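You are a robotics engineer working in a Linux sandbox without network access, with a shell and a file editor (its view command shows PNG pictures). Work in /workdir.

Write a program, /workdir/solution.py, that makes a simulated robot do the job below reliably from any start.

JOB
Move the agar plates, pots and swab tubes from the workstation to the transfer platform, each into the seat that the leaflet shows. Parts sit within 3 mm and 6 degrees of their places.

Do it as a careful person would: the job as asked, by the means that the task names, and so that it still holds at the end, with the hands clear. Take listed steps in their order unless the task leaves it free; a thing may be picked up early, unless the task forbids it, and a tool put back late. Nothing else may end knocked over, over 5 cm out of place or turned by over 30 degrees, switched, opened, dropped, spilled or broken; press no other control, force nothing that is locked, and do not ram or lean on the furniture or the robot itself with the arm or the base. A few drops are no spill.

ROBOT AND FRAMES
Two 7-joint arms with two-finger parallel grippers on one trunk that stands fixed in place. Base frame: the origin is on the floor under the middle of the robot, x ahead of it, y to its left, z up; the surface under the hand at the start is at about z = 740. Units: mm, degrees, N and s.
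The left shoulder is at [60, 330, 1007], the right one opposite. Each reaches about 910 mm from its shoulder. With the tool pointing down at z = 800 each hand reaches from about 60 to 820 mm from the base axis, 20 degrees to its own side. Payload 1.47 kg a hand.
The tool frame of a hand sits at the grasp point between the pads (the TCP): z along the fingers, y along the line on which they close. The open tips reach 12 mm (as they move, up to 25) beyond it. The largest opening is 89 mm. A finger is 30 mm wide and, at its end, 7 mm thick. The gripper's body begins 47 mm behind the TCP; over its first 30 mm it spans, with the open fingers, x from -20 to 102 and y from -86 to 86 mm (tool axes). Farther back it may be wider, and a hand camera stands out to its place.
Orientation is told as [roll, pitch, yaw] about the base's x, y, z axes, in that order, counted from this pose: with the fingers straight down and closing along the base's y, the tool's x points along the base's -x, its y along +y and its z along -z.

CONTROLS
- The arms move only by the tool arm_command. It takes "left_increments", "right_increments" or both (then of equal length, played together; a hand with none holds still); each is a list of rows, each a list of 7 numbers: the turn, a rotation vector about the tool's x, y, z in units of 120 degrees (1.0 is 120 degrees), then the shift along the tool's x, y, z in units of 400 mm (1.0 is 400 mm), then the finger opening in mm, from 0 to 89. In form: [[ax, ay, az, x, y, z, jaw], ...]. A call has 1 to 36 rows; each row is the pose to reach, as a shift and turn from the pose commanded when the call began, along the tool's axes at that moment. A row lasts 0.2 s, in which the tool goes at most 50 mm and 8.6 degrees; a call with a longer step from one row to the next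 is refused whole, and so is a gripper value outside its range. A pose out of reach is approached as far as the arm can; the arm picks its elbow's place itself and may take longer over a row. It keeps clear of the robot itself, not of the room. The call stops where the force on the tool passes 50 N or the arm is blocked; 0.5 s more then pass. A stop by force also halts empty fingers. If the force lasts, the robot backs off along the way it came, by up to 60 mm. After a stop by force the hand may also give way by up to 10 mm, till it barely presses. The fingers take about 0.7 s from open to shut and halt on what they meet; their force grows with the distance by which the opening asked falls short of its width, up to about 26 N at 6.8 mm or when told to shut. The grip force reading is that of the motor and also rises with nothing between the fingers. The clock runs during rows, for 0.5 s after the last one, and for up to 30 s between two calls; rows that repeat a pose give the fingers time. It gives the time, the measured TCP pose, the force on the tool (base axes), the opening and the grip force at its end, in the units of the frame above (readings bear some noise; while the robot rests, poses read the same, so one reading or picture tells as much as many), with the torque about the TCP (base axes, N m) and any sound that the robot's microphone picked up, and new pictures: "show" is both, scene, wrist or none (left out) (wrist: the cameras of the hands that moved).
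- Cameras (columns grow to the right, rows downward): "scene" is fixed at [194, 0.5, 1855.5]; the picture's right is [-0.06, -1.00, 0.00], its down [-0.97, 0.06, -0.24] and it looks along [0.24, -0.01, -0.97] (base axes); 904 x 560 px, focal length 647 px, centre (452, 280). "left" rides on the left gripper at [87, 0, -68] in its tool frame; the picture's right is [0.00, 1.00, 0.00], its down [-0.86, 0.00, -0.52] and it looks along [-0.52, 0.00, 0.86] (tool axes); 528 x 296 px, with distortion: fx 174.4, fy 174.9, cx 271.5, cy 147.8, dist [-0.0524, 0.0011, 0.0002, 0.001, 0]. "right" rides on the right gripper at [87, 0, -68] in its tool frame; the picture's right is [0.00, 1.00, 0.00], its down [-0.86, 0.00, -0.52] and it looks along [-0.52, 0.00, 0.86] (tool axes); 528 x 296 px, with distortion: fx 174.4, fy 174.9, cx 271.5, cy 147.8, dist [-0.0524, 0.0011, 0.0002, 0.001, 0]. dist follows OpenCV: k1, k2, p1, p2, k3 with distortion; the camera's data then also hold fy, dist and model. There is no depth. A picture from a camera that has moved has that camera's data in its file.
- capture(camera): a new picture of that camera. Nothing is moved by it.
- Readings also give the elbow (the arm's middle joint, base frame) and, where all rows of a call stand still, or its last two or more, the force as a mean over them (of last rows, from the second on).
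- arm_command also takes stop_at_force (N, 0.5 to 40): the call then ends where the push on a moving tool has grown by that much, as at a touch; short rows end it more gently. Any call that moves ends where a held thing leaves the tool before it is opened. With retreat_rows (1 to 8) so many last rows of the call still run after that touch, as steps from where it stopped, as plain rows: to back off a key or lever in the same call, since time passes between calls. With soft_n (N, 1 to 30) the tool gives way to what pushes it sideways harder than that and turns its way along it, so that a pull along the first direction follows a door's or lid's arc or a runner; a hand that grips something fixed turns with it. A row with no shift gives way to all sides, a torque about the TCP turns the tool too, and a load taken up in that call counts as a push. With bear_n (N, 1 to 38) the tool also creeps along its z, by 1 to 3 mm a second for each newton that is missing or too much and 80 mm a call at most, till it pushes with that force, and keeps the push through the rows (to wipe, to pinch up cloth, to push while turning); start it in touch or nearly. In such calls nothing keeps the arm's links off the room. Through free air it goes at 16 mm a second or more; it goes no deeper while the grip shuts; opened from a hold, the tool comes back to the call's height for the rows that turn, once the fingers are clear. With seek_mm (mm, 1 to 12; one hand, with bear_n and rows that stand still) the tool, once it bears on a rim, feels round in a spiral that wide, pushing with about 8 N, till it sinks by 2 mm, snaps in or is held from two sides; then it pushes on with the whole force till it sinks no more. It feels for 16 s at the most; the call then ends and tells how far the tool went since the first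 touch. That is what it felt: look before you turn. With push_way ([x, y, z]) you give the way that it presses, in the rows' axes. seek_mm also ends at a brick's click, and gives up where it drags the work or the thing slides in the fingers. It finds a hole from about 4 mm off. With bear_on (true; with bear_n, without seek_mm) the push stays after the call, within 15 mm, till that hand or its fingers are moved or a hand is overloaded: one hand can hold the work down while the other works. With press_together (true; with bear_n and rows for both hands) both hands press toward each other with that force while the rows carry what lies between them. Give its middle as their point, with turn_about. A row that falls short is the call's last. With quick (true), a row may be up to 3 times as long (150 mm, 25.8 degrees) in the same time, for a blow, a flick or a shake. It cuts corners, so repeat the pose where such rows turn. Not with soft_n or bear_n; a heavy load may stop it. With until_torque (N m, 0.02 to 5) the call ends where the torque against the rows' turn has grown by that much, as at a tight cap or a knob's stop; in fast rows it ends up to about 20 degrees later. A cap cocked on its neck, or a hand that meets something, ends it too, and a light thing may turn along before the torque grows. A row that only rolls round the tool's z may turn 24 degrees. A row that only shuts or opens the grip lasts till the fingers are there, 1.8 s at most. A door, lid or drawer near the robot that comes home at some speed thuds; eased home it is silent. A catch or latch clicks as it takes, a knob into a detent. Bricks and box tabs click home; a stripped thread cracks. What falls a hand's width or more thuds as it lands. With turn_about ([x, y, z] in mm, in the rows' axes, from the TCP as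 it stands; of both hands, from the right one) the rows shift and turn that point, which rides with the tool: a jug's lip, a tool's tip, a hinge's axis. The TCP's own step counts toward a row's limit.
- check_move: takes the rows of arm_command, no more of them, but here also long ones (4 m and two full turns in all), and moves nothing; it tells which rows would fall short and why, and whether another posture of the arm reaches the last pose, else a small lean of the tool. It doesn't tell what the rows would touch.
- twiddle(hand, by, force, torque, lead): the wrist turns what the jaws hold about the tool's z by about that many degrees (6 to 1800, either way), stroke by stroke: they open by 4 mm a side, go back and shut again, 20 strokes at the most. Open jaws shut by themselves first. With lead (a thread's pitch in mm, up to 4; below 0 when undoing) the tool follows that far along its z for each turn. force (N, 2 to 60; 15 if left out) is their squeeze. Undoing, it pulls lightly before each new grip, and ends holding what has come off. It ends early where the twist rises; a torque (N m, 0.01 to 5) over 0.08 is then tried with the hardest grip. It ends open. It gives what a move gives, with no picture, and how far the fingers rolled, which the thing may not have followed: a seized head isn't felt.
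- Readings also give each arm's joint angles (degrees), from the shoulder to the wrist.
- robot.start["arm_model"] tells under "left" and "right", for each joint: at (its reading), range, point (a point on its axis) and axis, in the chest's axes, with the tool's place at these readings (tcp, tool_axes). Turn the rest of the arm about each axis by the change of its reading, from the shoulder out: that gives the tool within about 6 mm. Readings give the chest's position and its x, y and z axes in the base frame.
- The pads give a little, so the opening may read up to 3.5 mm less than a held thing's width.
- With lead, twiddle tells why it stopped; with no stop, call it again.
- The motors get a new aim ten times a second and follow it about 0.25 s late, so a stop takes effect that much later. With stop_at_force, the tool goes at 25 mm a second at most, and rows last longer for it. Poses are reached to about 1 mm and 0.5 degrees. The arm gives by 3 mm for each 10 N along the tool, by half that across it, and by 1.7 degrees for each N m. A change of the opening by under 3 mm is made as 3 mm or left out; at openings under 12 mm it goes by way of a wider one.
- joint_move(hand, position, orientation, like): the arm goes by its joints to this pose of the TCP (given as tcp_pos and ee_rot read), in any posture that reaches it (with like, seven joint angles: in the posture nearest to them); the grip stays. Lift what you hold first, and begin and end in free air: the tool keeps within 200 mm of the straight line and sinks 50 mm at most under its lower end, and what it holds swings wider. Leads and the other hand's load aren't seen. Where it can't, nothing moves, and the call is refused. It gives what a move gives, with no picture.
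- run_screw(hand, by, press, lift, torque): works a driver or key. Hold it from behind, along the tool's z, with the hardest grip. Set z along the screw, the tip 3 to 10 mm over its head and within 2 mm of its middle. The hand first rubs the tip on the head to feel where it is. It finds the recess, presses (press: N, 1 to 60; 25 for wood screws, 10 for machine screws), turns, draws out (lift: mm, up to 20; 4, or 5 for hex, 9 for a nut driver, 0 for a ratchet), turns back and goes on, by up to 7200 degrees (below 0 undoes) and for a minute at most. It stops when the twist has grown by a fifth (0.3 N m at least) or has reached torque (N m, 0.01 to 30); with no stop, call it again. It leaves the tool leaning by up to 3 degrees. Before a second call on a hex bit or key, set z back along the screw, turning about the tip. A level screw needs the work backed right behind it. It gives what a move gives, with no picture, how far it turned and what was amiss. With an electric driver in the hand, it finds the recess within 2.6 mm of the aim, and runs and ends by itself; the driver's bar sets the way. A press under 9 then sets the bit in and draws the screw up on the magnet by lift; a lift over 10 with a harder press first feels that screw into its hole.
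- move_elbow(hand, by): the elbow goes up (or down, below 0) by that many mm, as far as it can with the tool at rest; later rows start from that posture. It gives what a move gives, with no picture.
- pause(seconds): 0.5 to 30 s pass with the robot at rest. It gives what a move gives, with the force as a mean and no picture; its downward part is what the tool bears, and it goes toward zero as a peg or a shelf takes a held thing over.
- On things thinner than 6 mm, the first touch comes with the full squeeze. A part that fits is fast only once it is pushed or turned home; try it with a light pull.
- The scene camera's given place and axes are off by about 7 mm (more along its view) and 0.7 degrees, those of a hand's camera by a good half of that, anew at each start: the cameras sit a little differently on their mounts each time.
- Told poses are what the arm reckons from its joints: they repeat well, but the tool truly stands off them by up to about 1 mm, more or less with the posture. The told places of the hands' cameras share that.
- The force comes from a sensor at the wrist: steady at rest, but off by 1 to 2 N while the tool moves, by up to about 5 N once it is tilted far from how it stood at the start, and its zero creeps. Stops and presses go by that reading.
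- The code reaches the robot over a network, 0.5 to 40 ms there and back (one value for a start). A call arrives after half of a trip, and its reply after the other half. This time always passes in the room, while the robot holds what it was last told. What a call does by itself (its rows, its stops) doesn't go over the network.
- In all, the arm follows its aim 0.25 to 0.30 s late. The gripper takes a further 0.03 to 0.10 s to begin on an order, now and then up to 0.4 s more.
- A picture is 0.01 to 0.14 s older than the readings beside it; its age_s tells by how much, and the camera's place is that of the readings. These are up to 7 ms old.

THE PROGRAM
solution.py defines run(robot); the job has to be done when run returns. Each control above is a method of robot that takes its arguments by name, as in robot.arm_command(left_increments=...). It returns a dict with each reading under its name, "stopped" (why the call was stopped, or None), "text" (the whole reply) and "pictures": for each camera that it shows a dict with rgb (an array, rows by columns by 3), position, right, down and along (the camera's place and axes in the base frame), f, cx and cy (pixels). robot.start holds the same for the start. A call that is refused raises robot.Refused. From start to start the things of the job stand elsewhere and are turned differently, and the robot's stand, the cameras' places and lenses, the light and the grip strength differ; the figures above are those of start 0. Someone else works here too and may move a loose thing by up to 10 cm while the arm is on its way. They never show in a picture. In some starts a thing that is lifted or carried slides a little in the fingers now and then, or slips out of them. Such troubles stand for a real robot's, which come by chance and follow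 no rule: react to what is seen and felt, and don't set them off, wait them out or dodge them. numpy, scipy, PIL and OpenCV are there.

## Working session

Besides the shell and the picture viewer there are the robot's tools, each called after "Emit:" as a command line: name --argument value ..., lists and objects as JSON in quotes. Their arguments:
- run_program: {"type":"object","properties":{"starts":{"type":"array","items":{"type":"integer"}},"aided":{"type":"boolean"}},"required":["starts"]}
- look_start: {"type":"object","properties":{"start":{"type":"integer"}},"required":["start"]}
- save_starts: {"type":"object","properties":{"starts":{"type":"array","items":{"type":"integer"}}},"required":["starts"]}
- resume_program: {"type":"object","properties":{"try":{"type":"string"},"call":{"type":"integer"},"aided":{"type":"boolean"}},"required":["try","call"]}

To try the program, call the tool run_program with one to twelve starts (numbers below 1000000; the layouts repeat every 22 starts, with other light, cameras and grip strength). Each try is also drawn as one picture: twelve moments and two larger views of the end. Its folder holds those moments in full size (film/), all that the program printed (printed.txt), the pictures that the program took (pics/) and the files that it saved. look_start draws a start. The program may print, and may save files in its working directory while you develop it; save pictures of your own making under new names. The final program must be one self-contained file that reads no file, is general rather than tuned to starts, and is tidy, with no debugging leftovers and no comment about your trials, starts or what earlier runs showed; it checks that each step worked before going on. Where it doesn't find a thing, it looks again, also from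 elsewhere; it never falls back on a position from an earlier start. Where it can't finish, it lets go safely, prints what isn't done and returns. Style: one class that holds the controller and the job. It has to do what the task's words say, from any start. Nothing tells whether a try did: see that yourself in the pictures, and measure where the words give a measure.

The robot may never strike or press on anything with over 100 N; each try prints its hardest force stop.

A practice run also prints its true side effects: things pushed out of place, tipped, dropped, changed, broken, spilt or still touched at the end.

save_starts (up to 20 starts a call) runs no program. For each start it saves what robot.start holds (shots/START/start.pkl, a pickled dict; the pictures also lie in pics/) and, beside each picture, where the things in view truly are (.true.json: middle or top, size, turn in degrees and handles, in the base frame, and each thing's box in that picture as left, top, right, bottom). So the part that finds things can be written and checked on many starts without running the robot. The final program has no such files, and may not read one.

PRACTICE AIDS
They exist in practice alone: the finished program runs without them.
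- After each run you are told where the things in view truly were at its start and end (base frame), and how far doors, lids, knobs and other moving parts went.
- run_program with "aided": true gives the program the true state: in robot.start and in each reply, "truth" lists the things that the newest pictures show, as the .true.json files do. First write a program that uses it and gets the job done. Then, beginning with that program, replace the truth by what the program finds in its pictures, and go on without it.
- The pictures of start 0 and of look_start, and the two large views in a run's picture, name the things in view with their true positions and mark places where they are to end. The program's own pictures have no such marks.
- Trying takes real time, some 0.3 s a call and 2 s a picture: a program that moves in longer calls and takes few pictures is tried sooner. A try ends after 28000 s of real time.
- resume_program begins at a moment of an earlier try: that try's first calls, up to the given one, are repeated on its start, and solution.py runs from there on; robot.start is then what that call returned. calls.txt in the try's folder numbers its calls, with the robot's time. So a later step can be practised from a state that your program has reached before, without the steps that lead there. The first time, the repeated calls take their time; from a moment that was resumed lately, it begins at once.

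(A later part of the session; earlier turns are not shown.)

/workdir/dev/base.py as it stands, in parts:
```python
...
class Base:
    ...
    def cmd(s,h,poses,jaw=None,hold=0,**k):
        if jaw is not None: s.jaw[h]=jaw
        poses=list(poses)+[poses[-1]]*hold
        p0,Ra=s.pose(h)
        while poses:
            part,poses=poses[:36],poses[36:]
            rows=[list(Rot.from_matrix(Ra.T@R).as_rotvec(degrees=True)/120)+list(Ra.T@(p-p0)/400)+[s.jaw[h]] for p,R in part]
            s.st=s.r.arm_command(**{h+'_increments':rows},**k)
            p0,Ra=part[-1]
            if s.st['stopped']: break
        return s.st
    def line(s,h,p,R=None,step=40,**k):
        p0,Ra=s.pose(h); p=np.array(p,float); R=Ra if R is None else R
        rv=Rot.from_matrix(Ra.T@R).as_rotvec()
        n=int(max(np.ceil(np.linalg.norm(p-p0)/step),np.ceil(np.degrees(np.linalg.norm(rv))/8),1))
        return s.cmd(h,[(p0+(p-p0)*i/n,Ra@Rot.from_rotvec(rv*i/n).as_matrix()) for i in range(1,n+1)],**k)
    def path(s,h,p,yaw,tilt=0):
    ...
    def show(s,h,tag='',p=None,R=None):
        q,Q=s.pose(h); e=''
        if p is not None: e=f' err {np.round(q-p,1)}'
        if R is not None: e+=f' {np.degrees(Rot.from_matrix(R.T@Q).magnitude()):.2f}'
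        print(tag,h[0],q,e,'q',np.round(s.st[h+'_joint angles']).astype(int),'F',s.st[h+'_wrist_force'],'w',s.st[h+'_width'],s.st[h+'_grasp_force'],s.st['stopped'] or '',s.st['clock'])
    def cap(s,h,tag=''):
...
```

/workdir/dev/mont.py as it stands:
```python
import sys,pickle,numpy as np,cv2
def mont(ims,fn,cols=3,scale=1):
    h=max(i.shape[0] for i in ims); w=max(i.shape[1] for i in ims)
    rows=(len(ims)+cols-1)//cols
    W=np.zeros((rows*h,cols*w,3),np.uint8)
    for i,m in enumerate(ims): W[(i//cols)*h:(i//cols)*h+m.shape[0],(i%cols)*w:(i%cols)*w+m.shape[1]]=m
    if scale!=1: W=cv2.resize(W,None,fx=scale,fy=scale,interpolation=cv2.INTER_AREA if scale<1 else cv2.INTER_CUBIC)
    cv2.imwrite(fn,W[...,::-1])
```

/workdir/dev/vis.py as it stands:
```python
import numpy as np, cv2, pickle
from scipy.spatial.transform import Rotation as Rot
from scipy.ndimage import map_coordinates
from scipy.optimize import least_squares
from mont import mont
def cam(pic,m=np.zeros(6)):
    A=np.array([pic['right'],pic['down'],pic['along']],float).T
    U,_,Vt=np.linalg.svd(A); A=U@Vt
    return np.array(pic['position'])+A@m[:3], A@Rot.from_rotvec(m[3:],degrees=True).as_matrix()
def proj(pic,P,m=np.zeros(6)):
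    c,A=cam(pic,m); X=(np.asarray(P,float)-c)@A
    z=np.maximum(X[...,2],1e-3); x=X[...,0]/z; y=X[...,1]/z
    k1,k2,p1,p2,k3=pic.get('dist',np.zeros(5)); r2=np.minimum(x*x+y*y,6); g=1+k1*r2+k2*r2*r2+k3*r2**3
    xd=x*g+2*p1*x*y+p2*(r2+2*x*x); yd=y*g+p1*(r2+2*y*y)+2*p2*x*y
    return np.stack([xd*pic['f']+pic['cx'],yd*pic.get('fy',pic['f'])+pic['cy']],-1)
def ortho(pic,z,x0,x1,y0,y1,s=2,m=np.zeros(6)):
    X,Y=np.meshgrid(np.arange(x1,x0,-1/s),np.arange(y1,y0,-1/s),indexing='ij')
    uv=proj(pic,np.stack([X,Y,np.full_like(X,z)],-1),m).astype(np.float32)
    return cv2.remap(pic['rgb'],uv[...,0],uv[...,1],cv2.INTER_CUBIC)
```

View /workdir/v/a.png

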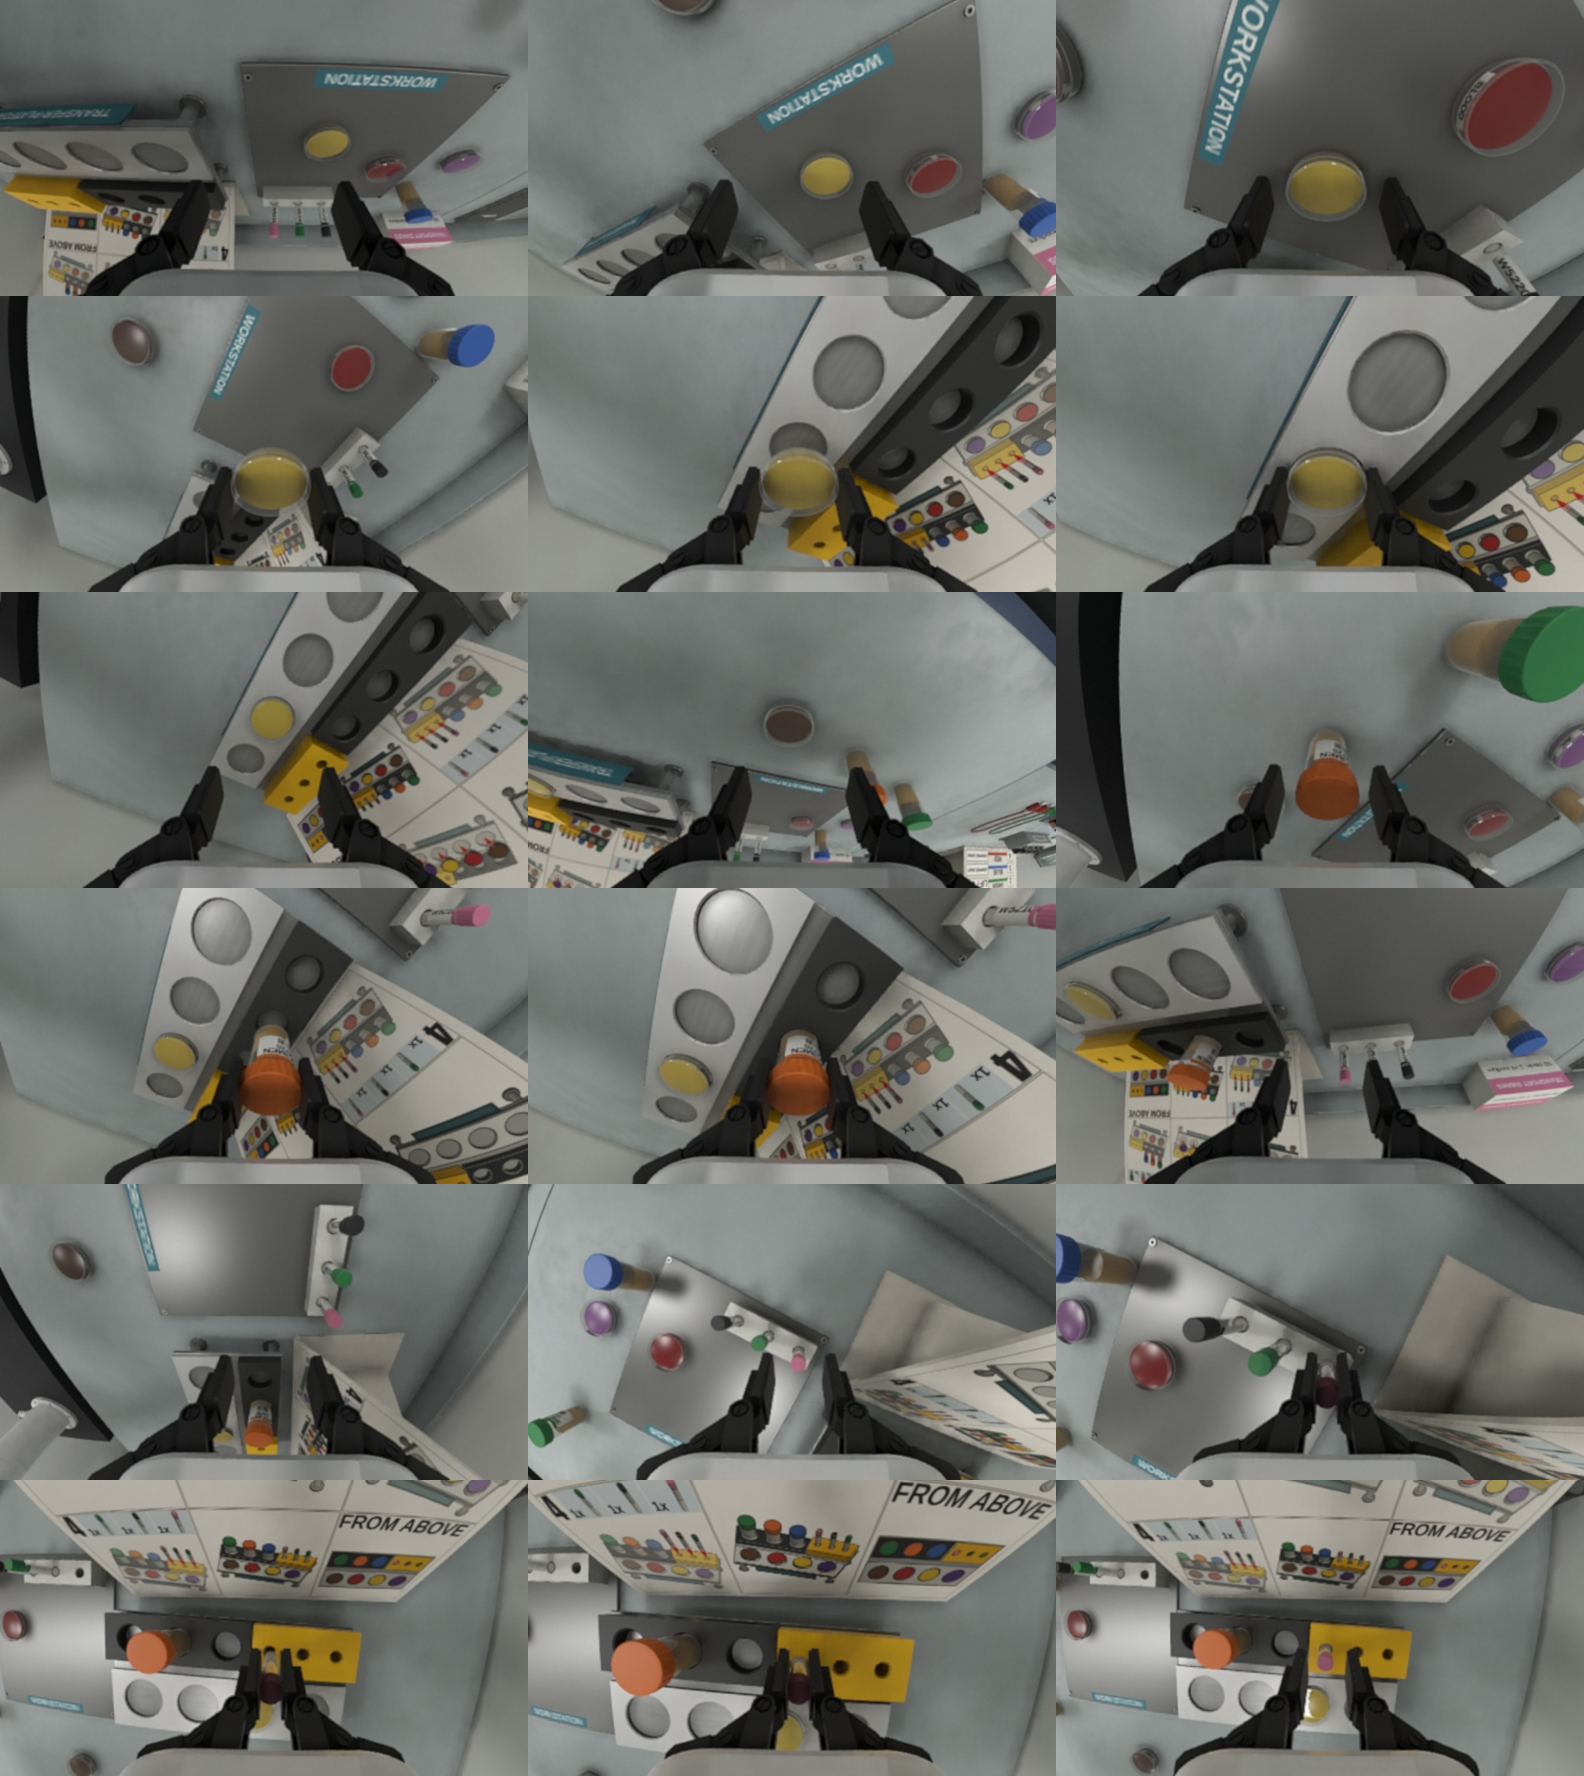

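View /workdir/v/b.png

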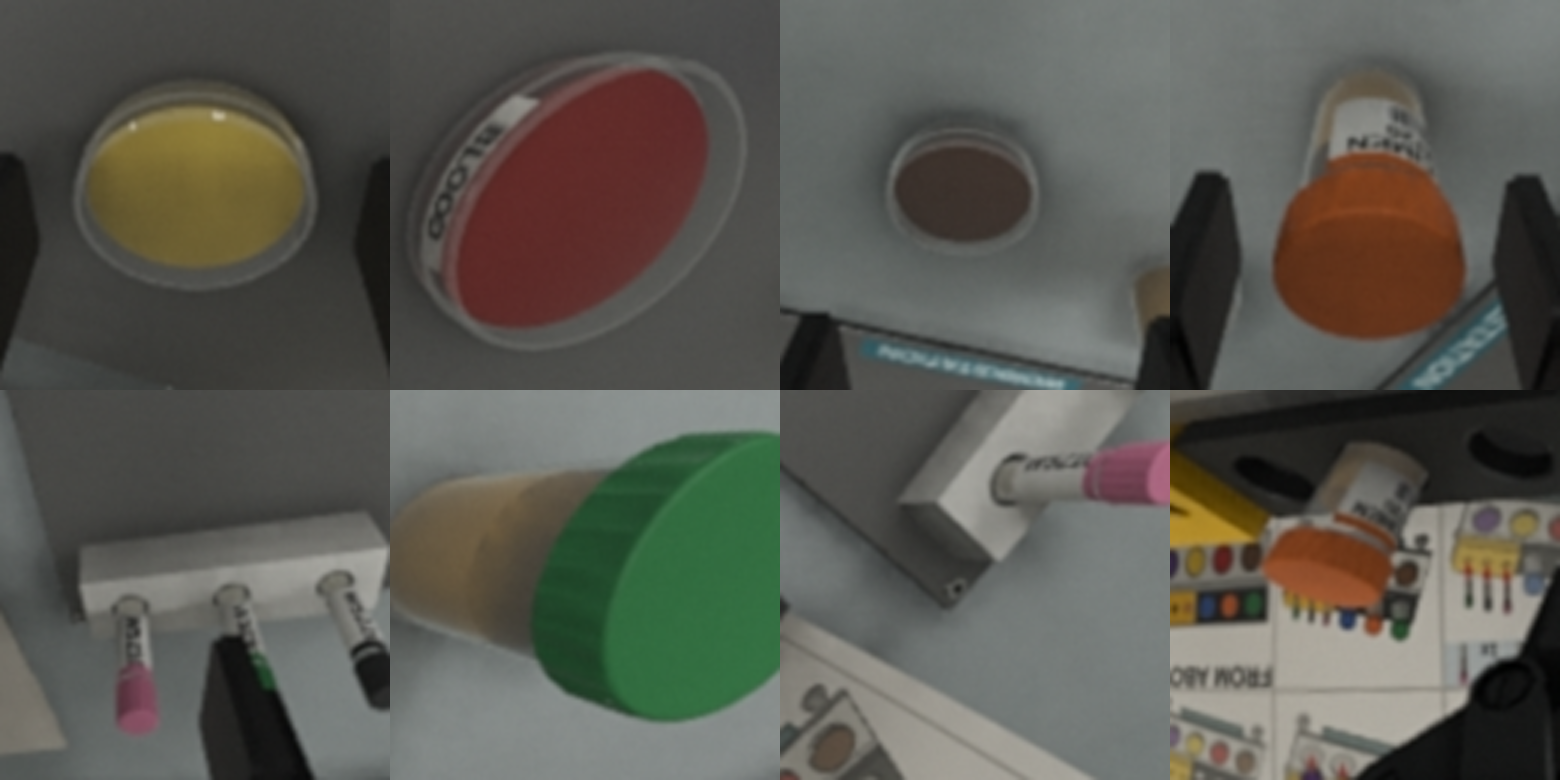

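```bash
cd /workdir; cat > dev/colstat.py <<'EOF'
import sys; sys.path.insert(0,'/workdir/dev')
from vis import *
import json,glob,collections
tabs=[]; D=collections.defaultdict(list)
for s in range(24):
    st=pickle.load(open(f'shots/{s}/start.pkl','rb'))
    for h in('left','right'):
        pic=st['pictures'][h]; T=json.load(open(f'shots/{s}/pics/000_{h}.true.json'))['things']
        X,Y=np.meshgrid(np.arange(300,480,10),np.arange(-300,300,10))
        uv=proj(pic,np.stack([X,Y,0*X+740],-1)).reshape(-1,2); uv=uv[(uv[:,0]>0)&(uv[:,0]<527)&(uv[:,1]>0)&(uv[:,1]<170)].astype(int)
        tab=np.median(pic['rgb'][uv[:,1],uv[:,0]],0); tabs.append(tab)
        g=tab/np.array([.95,1.02,1.03])
        im=cv2.GaussianBlur(pic['rgb'].astype(np.float32),(0,0),.8)/g
        for t in T:
            if t['tilt']>20 or int(t['size'][0]) not in (57,42,15): continue
            c=np.array(t['centre']); c[2]+={57:0,42:33,15:33}[int(t['size'][0])]
            b=t['box']; u=proj(pic,c); u=u+np.array([(b[0]+b[2])/2,(b[1]+b[3])/2])-proj(pic,t['centre']); u=np.round(u).astype(int)
            if not(0<u[0]<527 and 0<u[1]<(172 if abs(abs(u[0]-272)-110)<70 else 260)): continue
            r,gg,bb=im[u[1],u[0]]; a=(2*r-gg-bb)/2; b=(gg-bb)*.866; m=max(r,gg,bb)
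            D[t['name']].append([(np.degrees(np.arctan2(b,a))+90)%360-90,np.hypot(a,b)/m,m])
tabs=np.array(tabs); print(np.percentile(tabs.mean(1),[0,50,100]),(tabs/tabs.mean(1)[:,None]).mean(0),(tabs/tabs.mean(1)[:,None]).std(0))
for k,v in D.items():
    v=np.percentile(v,[2,10,50,90,98],axis=0); print(k[:22].ljust(22),'hue',v[:,0].round(),'sat',v[:,1].round(2),'val',v[:,2].round(2))
EOF
python3 dev/colstat.py
cat > dev/fitpart.py <<'EOF'
import sys; sys.path.insert(0,'/workdir/dev')
from vis import *
m=np.array([0.46,1.04,-9.89,0.39,0.12,-0.63])
L=[l for r in ('005','006') for l in pickle.load(open(f'runs/{r}_start0/log.pkl','rb')) if l['h']=='right' and l['truth' ] is not None or (l['h']=='right' and r=='005')]
gain=np.array([112,120,120.])/np.array([.95,1.02,1.03])
a=np.linspace(0,2*np.pi,32,endpoint=False); N=np.stack([np.cos(a),np.sin(a)],1)
a=np.linspace(0,2*np.pi,64,endpoint=False); C=np.stack([np.cos(a),np.sin(a),0*a],1)
def rims(c,r,z0,z1): return np.vstack([C*r+[c[0],c[1],z0],C*r+[c[0],c[1],z1]])
for name,c,hue,r,z0,z1,last in [('red',(636,176),0,26,749,753,99),('purple',(626,305),-70,26,743,747,99),('brown',(366,58),8,26,743,747,99),('yellow',(576,70),47,26,749,753,30),('green',(440,297),135,21,798,811,99),('blue',(711,260),220,21,798,811,99),('orange',(394,168),20,21,798,811,40),('pink',(729,5),-28,7.5,812,831,51),('gtube',(729,50),135,7.5,812,831,99)]:
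    obs=[]
    for l in L[:last]:
        pic=l['pic']; uv=proj(pic,rims(c,r,z0,z1),m); cc,A=cam(pic,m)
        if (np.array([*c,z1])-cc)@A[:,2]<40: continue
        lo=np.floor(uv.min(0)-5).astype(int); hi=np.ceil(uv.max(0)+5).astype(int)
        if lo.min()<0 or hi[0]>527 or hi[1]>265 or (hi[1]>175 and hi[0]>130 and lo[0]<410) or (hi-lo).max()<24: continue
        im=cv2.resize(pic['rgb'][lo[1]:hi[1],lo[0]:hi[0]].astype(np.float32)/gain.astype(np.float32),None,fx=4,fy=4,interpolation=cv2.INTER_CUBIC)
        A_=im[...,0]-(im[...,1]+im[...,2])/2; B_=(im[...,1]-im[...,2])*.866
        ch=A_*np.cos(np.radians(hue))+B_*np.sin(np.radians(hue)); cr=-A_*np.sin(np.radians(hue))+B_*np.cos(np.radians(hue))
        s=cv2.GaussianBlur(ch-1.5*abs(cr),(0,0),2); top=cv2.dilate(s,np.ones((13,13)))
        mk=((s>.5*top)&(s>.3*np.percentile(s,85))).astype(np.uint8); n,lab=cv2.connectedComponents(mk); k=lab[lab.shape[0]//2,lab.shape[1]//2]
        if k==0: continue
        P=(np.argwhere(lab==k)[:,::-1]+.5)/4-.5+lo
        obs.append((pic,(P@N.T).max(0)+.1))
    f=least_squares(lambda v:np.concatenate([(proj(p,rims(v[:2],*v[2:5]),m)@N.T).max(0)-h+v[5] for p,h in obs]),[*c,r,z0,z1,0],loss='cauchy',f_scale=.3)
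    print(name,len(obs),(f.x[:2]-c).round(1),f.x[2:].round(2),np.median(abs(f.fun)).round(2))
EOF
python3 dev/fitpart.py
```

```text
red 12 [-0.3 -0.4] [ 2.6350e+01  7.5602e+02  7.5717e+02 -3.2000e-01] 0.26
purple 6 [ 0.  -0.7] [ 27.17 748.71 751.38  -0.92] 0.27
brown 8 [-0.  -1.1] [ 26.35 750.32 749.81  -0.96] 0.25
yellow 8 [-0.1 -0.5] [2.6400e+01 7.5443e+02 7.5671e+02 1.0000e-01] 0.24
green 4 [-0.  -0.4] [2.0600e+01 7.9709e+02 8.1005e+02 2.4000e-01] 0.24
blue 7 [-0.4  0.6] [ 18.26 797.67 809.48   2.21] 0.35
orange 5 [-0.1 -0.6] [ 2.1320e+01  7.9558e+02  8.1086e+02 -7.7000e-01] 0.27
pink 8 [-0.4 -0.1] [7.1000e+00 8.1015e+02 8.3175e+02 6.0000e-02] 0.24
gtube 9 [-0.6 -0.3] [ 7.6200e+00  8.0955e+02  8.3231e+02 -5.8000e-01] 0.31Traceback (most recent call last):
  File "/workdir/dev/colstat.py", line 17, in <module>
    b=t['box']; u=proj(pic,c); u=u+np.array([(b[0]+b[2])/2,(b[1]+b[3])/2])-proj(pic,t['centre']); u=np.round(u).astype(int)
      ~^^^^^^^
KeyError: 'box'
```

```bash
cd /workdir; sed -i "s/if t\['tilt'\]>20 or/if 'box' not in t or t['tilt']>20 or/" dev/colstat.py; python3 dev/colstat.py; python3 - <<'EOF'
import sys; sys.path.insert(0,'dev')
from vis import *
import json
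st=pickle.load(open('shots/15/start.pkl','rb')); st2=pickle.load(open('shots/2/start.pkl','rb')); st3=pickle.load(open('shots/6/start.pkl','rb'))
ims=[]
# metric views of the left hand: plane y=const (side) and x=const (front)
def plane(pic,o,a,b,s=1.6):
    A,B=np.meshgrid(np.arange(-150,150,1/s),np.arange(420,-40,-1/s))
    uv=proj(pic,np.array(o)+A[...,None]*np.array(a)+B[...,None]*np.array(b)).astype(np.float32)
    im=cv2.remap(pic['rgb'],uv[...,0],uv[...,1],cv2.INTER_CUBIC)
    for k in range(-150,150,50): cv2.line(im,(int((k+150)*s),0),(int((k+150)*s),2000),(255,0,0) if k==0 else (0,150,255),1)
    for k in range(0,420,50): cv2.line(im,(0,int((420-k)*s)),(2000,int((420-k)*s)),(255,0,0) if k==0 else (0,150,255),1)
    return im
L=pickle.load(open('shots/12/start.pkl','rb'))
ims=[plane(st['pictures']['scene'],st['left_tcp_pos'],[-1,0,0],[0,0,1]),plane(L['pictures']['scene'],L['left_tcp_pos'],[-1,0,0],[0,0,1]),plane(st3['pictures']['scene'],st3['left_tcp_pos'],[0,-1,0],[0,0,1])]
mont(ims,'v/a.png',3)
EOF
```

```text
[101. 140. 190.] [0.97613137 1.02202811 1.00184052] [0.03101544 0.00855677 0.0343355 ]
brown agar plate       hue [14. 17. 19. 21. 22.] sat [0.14 0.21 0.25 0.27 0.3 ] val [0.47 0.5  0.54 0.57 0.68]
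red agar plate         hue [-1. -0.  1.  2.  3.] sat [0.28 0.48 0.54 0.57 0.62] val [0.59 0.62 0.72 0.8  0.89]
yellow agar plate      hue [48. 50. 51. 52. 52.] sat [0.36 0.45 0.51 0.54 0.55] val [0.95 1.05 1.17 1.26 1.39]
purple agar plate      hue [-79. -75. -73. -70.  52.] sat [0.12 0.29 0.32 0.35 0.35] val [0.68 0.74 0.8  0.86 1.33]
green-capped pot       hue [ 78. 115. 136. 137. 137.] sat [0.04 0.11 0.48 0.49 0.5 ] val [0.65 0.72 0.84 1.15 1.22]
orange-capped pot      hue [19. 20. 22. 22. 57.] sat [0.05 0.57 0.64 0.66 0.67] val [1.12 1.2  1.3  1.45 1.53]
blue-capped pot        hue [220. 220. 221. 222. 222.] sat [0.45 0.51 0.55 0.57 0.58] val [0.97 1.01 1.11 1.25 1.42]
pink-capped swab tube  hue [-52. -44. -35. -31. -28.] sat [0.05 0.07 0.11 0.15 0.17] val [0.93 0.95 1.04 1.15 1.17]
black-capped swab tube hue [ 61. 168. 184. 188. 190.] sat [0.06 0.07 0.08 0.08 0.16] val [0.6  0.64 0.77 0.83 0.86]
green-capped swab tube hue [142. 142. 144. 147. 147.] sat [0.12 0.13 0.17 0.22 0.22] val [0.86 0.86 0.87 0.88 0.88]
```

View /workdir/v/a.png

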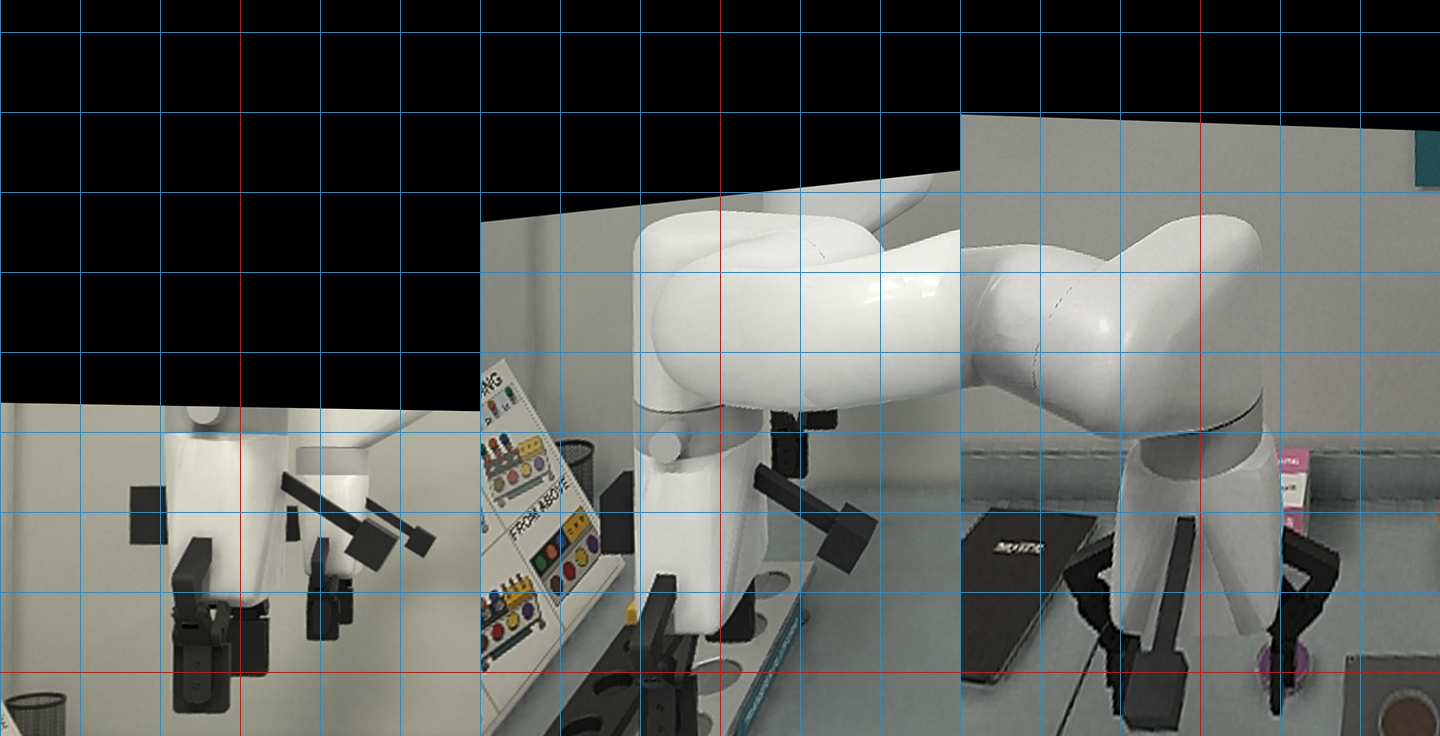

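```bash
cd /workdir; cat > dev/leaf.py <<'EOF'
import sys; sys.path.insert(0,'/workdir/dev')
from vis import *
m=np.array([0.46,1.04,-9.89,0.39,0.12,-0.63])
L4=[c['pictures'][h] for h,r,c in pickle.load(open('runs/004_start0/log.pkl','rb')) if h=='right']
L5=[l['pic'] for l in pickle.load(open('runs/005_start0/log.pkl','rb')) if l['h']=='right']
L6=[l['pic'] for l in pickle.load(open('runs/006_start0/log.pkl','rb')) if l['h']=='right']
def rect(pic,v,s=2,a0=-230,a1=230,b0=-20,b1=330):
    x,y,yaw,lean=v; yaw,lean=np.radians([yaw,lean])
    f=np.array([np.cos(yaw),np.sin(yaw),0]); r=np.array([f[1],-f[0],0]); u=f*np.sin(lean)+[0,0,np.cos(lean)]
    A,B=np.meshgrid(np.arange(a0,a1,1/s),np.arange(b1,b0,-1/s))
    uv=proj(pic,np.array([x,y,740])+A[...,None]*r+B[...,None]*u,m).astype(np.float32)
    return cv2.remap(pic['rgb'],uv[...,0],uv[...,1],cv2.INTER_CUBIC),(uv[...,0]>2)&(uv[...,0]<525)&(uv[...,1]>2)&(uv[...,1]<170)
V=[L4[5],L5[3],L5[9],L5[11],L5[12],L5[14],L6[32],L6[29]]
def cost(v):
    I=[rect(p,[v[0],-278,v[1],v[2]],.7,-205,205,10,280) for p in V]; c=0;n=0
    G=[cv2.GaussianBlur(i[0].mean(2),(0,0),1.5) for i in I]; G=[g-cv2.GaussianBlur(g,(0,0),8) for g in G]
    for i in range(len(V)):
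        for j in range(i):
            k=I[i][1]&I[j][1]
            if k.sum()>2000: c+=np.corrcoef(G[i][k],G[j][k])[0,1]; n+=1
    return -c/n
from scipy.optimize import minimize
best=min([(cost([x,3,l]),x,l) for x in range(702,724,4) for l in range(20,38,3)]); r=minimize(cost,[best[1],3,best[2]],method='Nelder-Mead',options=dict(initial_simplex=np.array([best[1],3,best[2]])+np.vstack([np.zeros(3),np.eye(3)]),xatol=.03,fatol=1e-3)); print(r.x,r.fun)
v=[r.x[0],-278,r.x[1],r.x[2]]
im=rect(L4[5],v,2)[0]; im2,k=rect(L6[29],v,2); k[:400]=0; k[:,:590]=0; im[k]=im2[k]
for k in range(-200,230,50): cv2.line(im,((k+230)*2,0),((k+230)*2,12),(255,0,0),1)
for k in range(0,330,50): cv2.line(im,(0,(330-k)*2),(12,(330-k)*2),(255,0,0),1)
o=[ortho(L6[0],746,440,800,-90,280,1,m),ortho(L6[23],771,670,790,-45,140,2,m)]
W=np.zeros((700,920+370,3),np.uint8); W[:,:920]=im; W[:360,920:]=o[0]; W[400:640,920:]=o[1]
mont([W],'v/a.png',1)
EOF
python3 dev/leaf.py
```

```text
[708.6964894    3.37939682  29.25143198] -0.8788387668140503
```

View /workdir/v/a.png

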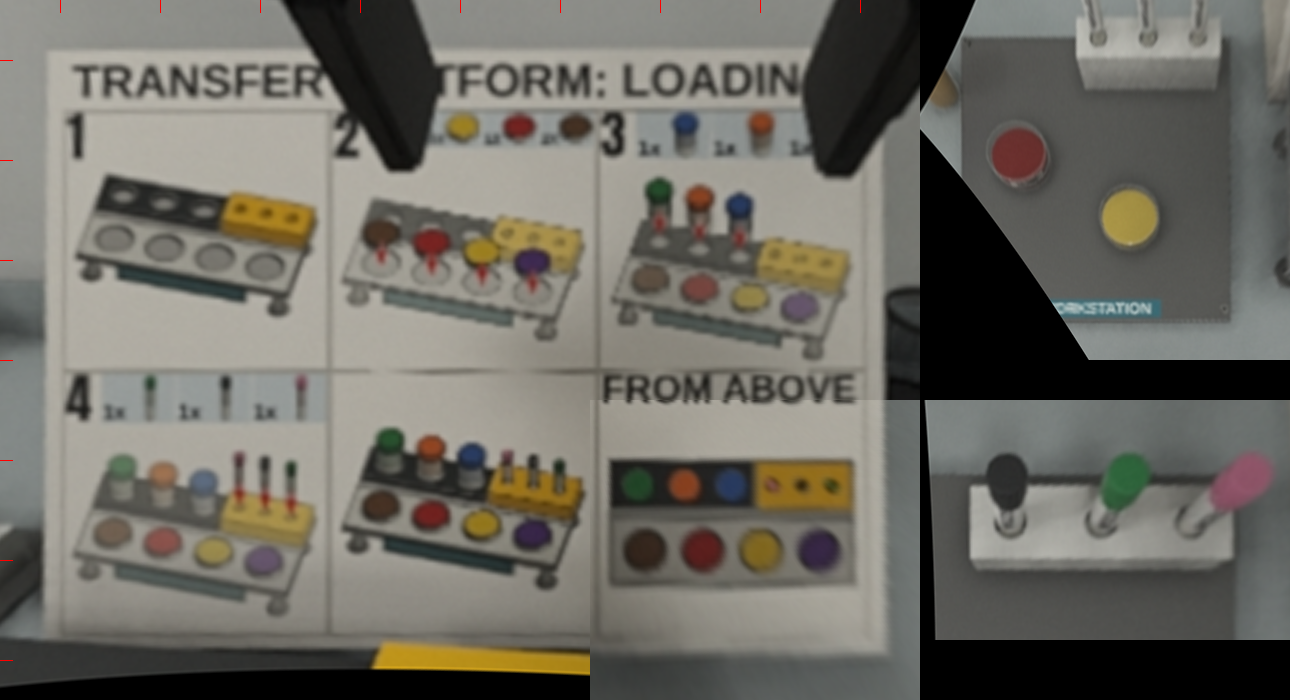

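```bash
mkdir -p /workdir/src; cd /workdir/src; cat > cell.py <<'EOF'
"""Load the transfer platform with agar plates, pots and swab tubes as its leaflet shows.

Both hand cameras are calibrated on the platform, the seats are read from the leaflet's plan, and
the parts are found by their colours. Each part is then taken with a grasp that is checked against
a model of the room, lowered into its seat by feel and checked by sight. A part that one arm cannot
seat in one go is first set down where the other can take it. Units: mm, degrees and N.
"""
from itertools import permutations, product
from types import SimpleNamespace as Record

import cv2
import numpy as np
from scipy.spatial.transform import Rotation

HANDS = ("right", "left")
UP = np.array([0.0, 0.0, 1.0])
TOOL_DOWN = np.diag([-1.0, 1.0, -1.0])
WIDE_OPEN = 89.0

# The platform. Its frame lies on the table under the middle of the plate row, x toward its back.
FLOOR = 52.0
DECK = ((-45, 120), (-165, 165), (0, FLOOR))
PLATE_ROW = ((-44, 40.2), (-163.7, 163.7), (FLOOR, 56))
POT_BLOCK = ((56, 118.4), (-32.2, 162), (FLOOR, 66))
TUBE_BLOCK = ((56, 118.4), (-162.8, -34), (FLOOR, 79.8))

# The parts, measured from their feet. The mark is the coloured cylinder (radius, from, to), the
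# seats run from left to right, and the kinds stand in the order of the leaflet's steps.
KINDS = (
    Record(name="agar plate", radius=28.5, height=16.0, mark=(26.1, 9.0, 10.4), grip=12.0,
           bore=28.3, depth=4.0, colours=("brown", "red", "yellow", "purple"),
           seats=((0, 117), (0, 39), (0, -39), (0, -117))),
    Record(name="pot", radius=21.0, height=71.0, mark=(20.9, 56.8, 70.6), grip=64.0,
           bore=18.4, depth=14.0, colours=("green", "orange", "blue"),
           seats=((87, 126), (87, 63), (87, 0))),
    Record(name="swab tube", radius=7.5, height=85.0, mark=(7.3, 64.0, 85.0), grip=76.0,
           bore=7.0, depth=27.8, colours=("pink", "black", "green"),
           seats=((87, -55), (87, -95), (87, -135))),
)
PLATE, POT, TUBE = KINDS

# Colours as shares of the table's brightness, with the range of their saturation.
COLOURS = {
    "brown": ((0.54, 0.43, 0.38), 0.12, 0.42), "red": ((0.72, 0.34, 0.33), 0.25, 9),
    "yellow": ((1.17, 1.06, 0.53), 0.25, 0.68), "purple": ((0.68, 0.48, 0.80), 0.15, 9),
    "green": ((0.38, 0.84, 0.50), 0.15, 9), "orange": ((1.30, 0.69, 0.33), 0.42, 9),
    "blue": ((0.38, 0.62, 1.11), 0.28, 9), "pink": ((1.30, 0.72, 1.00), 0.12, 9),
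    "black": ((0.30, 0.30, 0.30), 0, 0.3), "amber": ((1.30, 0.98, 0.15), 0.6, 9),
}
TABLE_TINT = np.array([0.96, 1.02, 1.02])
SPECIMEN_HUE = 34.0

# The leaflet leans back from its lower edge and bears the platform's plan to scale.
SHEET_SIZE, SHEET_LEAN = (420.0, 305.0), 29.3
PLAN_SCALE, PLAN_ORIGIN = 0.373, (133.2, 55.0)

# The workstation, in the frame of its tube rack.
MAT = ((-251, 34), (-80, 190), (0, 6))
RACK = ((-18, 18), (-66, 66), (0, 32))
RACK_PITCH = 45.0
SWAB_BOX_HEIGHT = 80.0

ANGLES = np.linspace(0, 2 * np.pi, 32, endpoint=False)
RING = np.column_stack([np.cos(ANGLES), np.sin(ANGLES), 0 * ANGLES])
ZOOM = 2


class Setback(Exception):
    """A step did not work out; the job goes on from what is seen next."""


class Loader:
    """The controller and the job."""

    def __init__(self, robot):
        self.robot = robot
        self.state = robot.start
        self.jaw = dict.fromkeys(HANDS, WIDE_OPEN)
        self.mount = {hand: np.zeros(6) for hand in HANDS}
        self.arms = {hand: self.arm_geometry(hand) for hand in HANDS}
        self.white = {hand: self.table_white(robot.start["pictures"][hand]) for hand in HANDS}
        self.table = 740.0
        self.platform = self.leaflet = self.rack = self.swab_box = None
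        self.parts = []
        self.load = None
        self.parked = set()

    # ---------------------------------------------------------------- geometry

    @staticmethod
    def unit(vector):
        return vector / (np.linalg.norm(vector, axis=-1, keepdims=True) + 1e-12)

    @staticmethod
    def turn(axes, angles):
        return Rotation.from_euler(axes, angles, degrees=True).as_matrix()

    @staticmethod
    def angle(a, b):
        return np.degrees(np.arctan2(np.linalg.norm(np.cross(a, b), axis=-1), (a * b).sum(-1)))

    def attitude(self, lean, heading):
        """Tool axes with a level closing line; a positive lean lifts the camera's side."""
        return self.turn("yz", [lean, heading]) @ TOOL_DOWN

    def frame_along(self, axis):
        """The least rotation that takes the vertical onto the axis."""
        hinge = self.unit(np.cross(UP, axis)) * self.angle(UP, axis)
        return Rotation.from_rotvec(hinge, degrees=True).as_matrix()

    def placed(self, place, points):
        """Base coordinates of points given in the frame (x, y, z, yaw) of a fixture."""
        return np.asarray(points, float) @ self.turn("z", place[3]).T + place[:3]

    def within(self, place, points):
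        return (np.asarray(points, float) - place[:3]) @ self.turn("z", place[3])

    def cylinder(self, foot, axis, radius, heights):
        frame = self.frame_along(axis)
        return np.vstack([(RING * radius + UP * height) @ frame.T + foot for height in heights])

    @staticmethod
    def on_sheet(right, up):
        """Points of the leaflet's face in the leaflet's frame."""
        right, up = np.broadcast_arrays(right, up)
        lean = np.radians(SHEET_LEAN)
        return np.stack([up * np.sin(lean), -right, up * np.cos(lean)], -1)

    def on_plan(self, points):
        """Where the leaflet draws points of the platform."""
        points = np.asarray(points, float)
        return self.on_sheet(PLAN_ORIGIN[0] - PLAN_SCALE * points[..., 1],
                             PLAN_ORIGIN[1] + PLAN_SCALE * points[..., 0])

    @staticmethod
    def solve(misfit, start, prior, spread, scale, noise, rounds):
        """Robust least squares with a Gaussian prior; a spread of zero holds a value fixed."""
        x, spread = np.array(start, float), np.asarray(spread, float)
        free = np.flatnonzero(spread)
        for _ in range(rounds):
            errors = misfit(x)
            slope = np.column_stack([(misfit(x + 0.01 * np.eye(len(x))[i]) - errors) / 0.01
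                                     for i in free])
            weighted = slope.T / (1 + (errors / scale) ** 2) / noise ** 2
            stiffness = spread[free] ** -2.0
            x[free] -= np.linalg.solve(weighted @ slope + np.diag(stiffness),
                                       weighted @ errors + stiffness * (x - prior)[free])
        return x

    # ---------------------------------------------------------------- the robot and the room

    def arm_geometry(self, hand):
        model = self.robot.start["arm_model"][hand]
        points, axes = np.array(model["point"]), np.array(model["axis"])
        shoulder, elbow, wrist = points[[1, 3, 5]]
        to_tool, along = model["tcp"] - wrist, np.array(model["tool_axes"])[2]
        bend = self.angle(wrist - elbow, axes[4])
        return Record(shoulder=shoulder + self.robot.start["chest position"],
                      upper=np.linalg.norm(elbow - shoulder), fore=np.linalg.norm(wrist - elbow),
                      bend=np.radians(min(bend, 180 - bend)), tool=abs(to_tool @ along),
                      offset=np.linalg.norm(np.cross(to_tool, along)))

    def posture(self, hand, places, axes):
        """The elbow-up postures for many tool poses, and whether the arm can take them."""
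        arm, along = self.arms[hand], axes[:, :, 2]
        hub = places - arm.tool * along - arm.shoulder
        hinge = np.cross(UP, self.unit(hub * [1, 1, 0]))
        for _ in range(10):
            hinge = self.unit(hinge - along * (hinge * along).sum(1, keepdims=True))
            crank = np.cross(along, hinge)
            wrist = hub - arm.offset * crank
            span = np.linalg.norm(wrist, axis=1)
            out = self.unit(wrist * [1, 1, 0])
            side = np.cross(UP, out)
            cosine = (arm.fore ** 2 + span ** 2 - arm.upper ** 2) / (2 * arm.fore * span)
            slope = (np.arcsin(wrist[:, 2] / span) - np.arccos(np.clip(cosine, -1, 1)))[:, None]
            forearm = out * np.cos(slope - arm.bend) + UP * np.sin(slope - arm.bend)
            cross = np.cross(forearm, along)
            cross *= np.where((cross * side).sum(1, keepdims=True) < 0, -1, 1)
            hinge = hinge + self.unit(cross + 0.03 * side)
        hinge = self.unit(hinge)
        slack = arm.upper + arm.fore - span
        twist, roll = self.angle(hinge, side), self.angle(axes[:, :, 0], crank)
        wrist = wrist + arm.shoulder
        return Record(wrist=wrist, forearm=forearm, hinge=hinge, slack=slack, twist=twist,
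                      flex=self.angle(forearm, along),
                      elbow_height=wrist[:, 2] - arm.fore * np.sin(slope[:, 0]),
                      ok=(slack > 2.5) & (span > 190) & (roll < 163) & (twist < 75))

    @staticmethod
    def fingertip(width):
        """How far the fingertips reach beyond the TCP at this opening."""
        return np.sqrt(55.0 ** 2 - (width / 2 - 9) ** 2) - 29.4

    def hand_pieces(self, width):
        """Points on the convex pieces of the hand, in tool axes; the finger blades come first."""
        tip, gap = self.fingertip(width), width / 2
        finger = [((-15, 15, gap, gap + 7, tip), (-15, 15, gap, gap + 11, tip - 36)),
                  ((-15, 15, gap, gap + 15, tip - 36), (-13, 13, gap + 3, gap + 41, tip - 60)),
                  ((-13, 13, gap + 3, gap + 41, tip - 66), (-12, 12, 20, 58, -97))]
        body = [((-20, 20, -50, 50, -47), (-38, 38, -44, 44, -150)),
                ((76, 104, -15, 15, -58), (76, 112, -15, 15, -100)),
                ((76, 90, -6, 6, -82), (32, 46, -6, 6, -122)),
                ((-64, -36, -25, 25, -78), (-64, -36, -25, 25, -120))]
        pieces = []
        for (near, far), signs in [(f, (1, -1)) for f in finger] + [(b, (1,)) for b in body]:
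            near, far = np.array(near, float), np.array(far, float)
            sizes = (far[1] - far[0], far[3] - far[2], near[4] - far[4])
            a, b, c = np.meshgrid(*[np.linspace(0, 1, int(size / 14) + 2) for size in sizes])
            skin = (a % 1 == 0) | (b % 1 == 0) | (c == 0)
            a, b, ends = a[skin], b[skin], near + (far - near) * c[skin, None]
            points = np.column_stack([ends[:, 0] + (ends[:, 1] - ends[:, 0]) * a,
                                      ends[:, 2] + (ends[:, 3] - ends[:, 2]) * b, ends[:, 4]])
            pieces += [points * [1, sign, 1] for sign in signs]
        return pieces

    def hand_balls(self, width, load=None):
        """The hand, with what it holds, as centres in tool axes and radii."""
        pieces = self.hand_pieces(width)
        radii = [np.full(len(piece), 0.0 if i < 2 else 3.0) for i, piece in enumerate(pieces)]
        pieces.append(np.outer([-165, -195, -225, -255], UP))
        radii.append(np.full(4, 48.0))
        if load:
            kind = load.part.kind
            heights = np.linspace(0, kind.height, int(kind.height / 20) + 2)
            pieces.append(np.vstack([self.cylinder(load.foot, load.axis, radius, heights)[::3]
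                                     for radius in (kind.radius, kind.radius / 2)]))
            radii.append(np.zeros(len(pieces[-1])))
        return np.vstack(pieces), np.concatenate(radii)

    def block(self, place, spans):
        spans = np.array(spans, float)
        return Record(centre=self.placed(place, spans.mean(1)), axes=self.turn("z", place[3]),
                      half=np.ptp(spans, axis=1) / 2, round=False, top=place[2] + spans[2, 1])

    def solid(self, part):
        kind = part.kind
        centre = part.foot + part.axis * kind.height / 2
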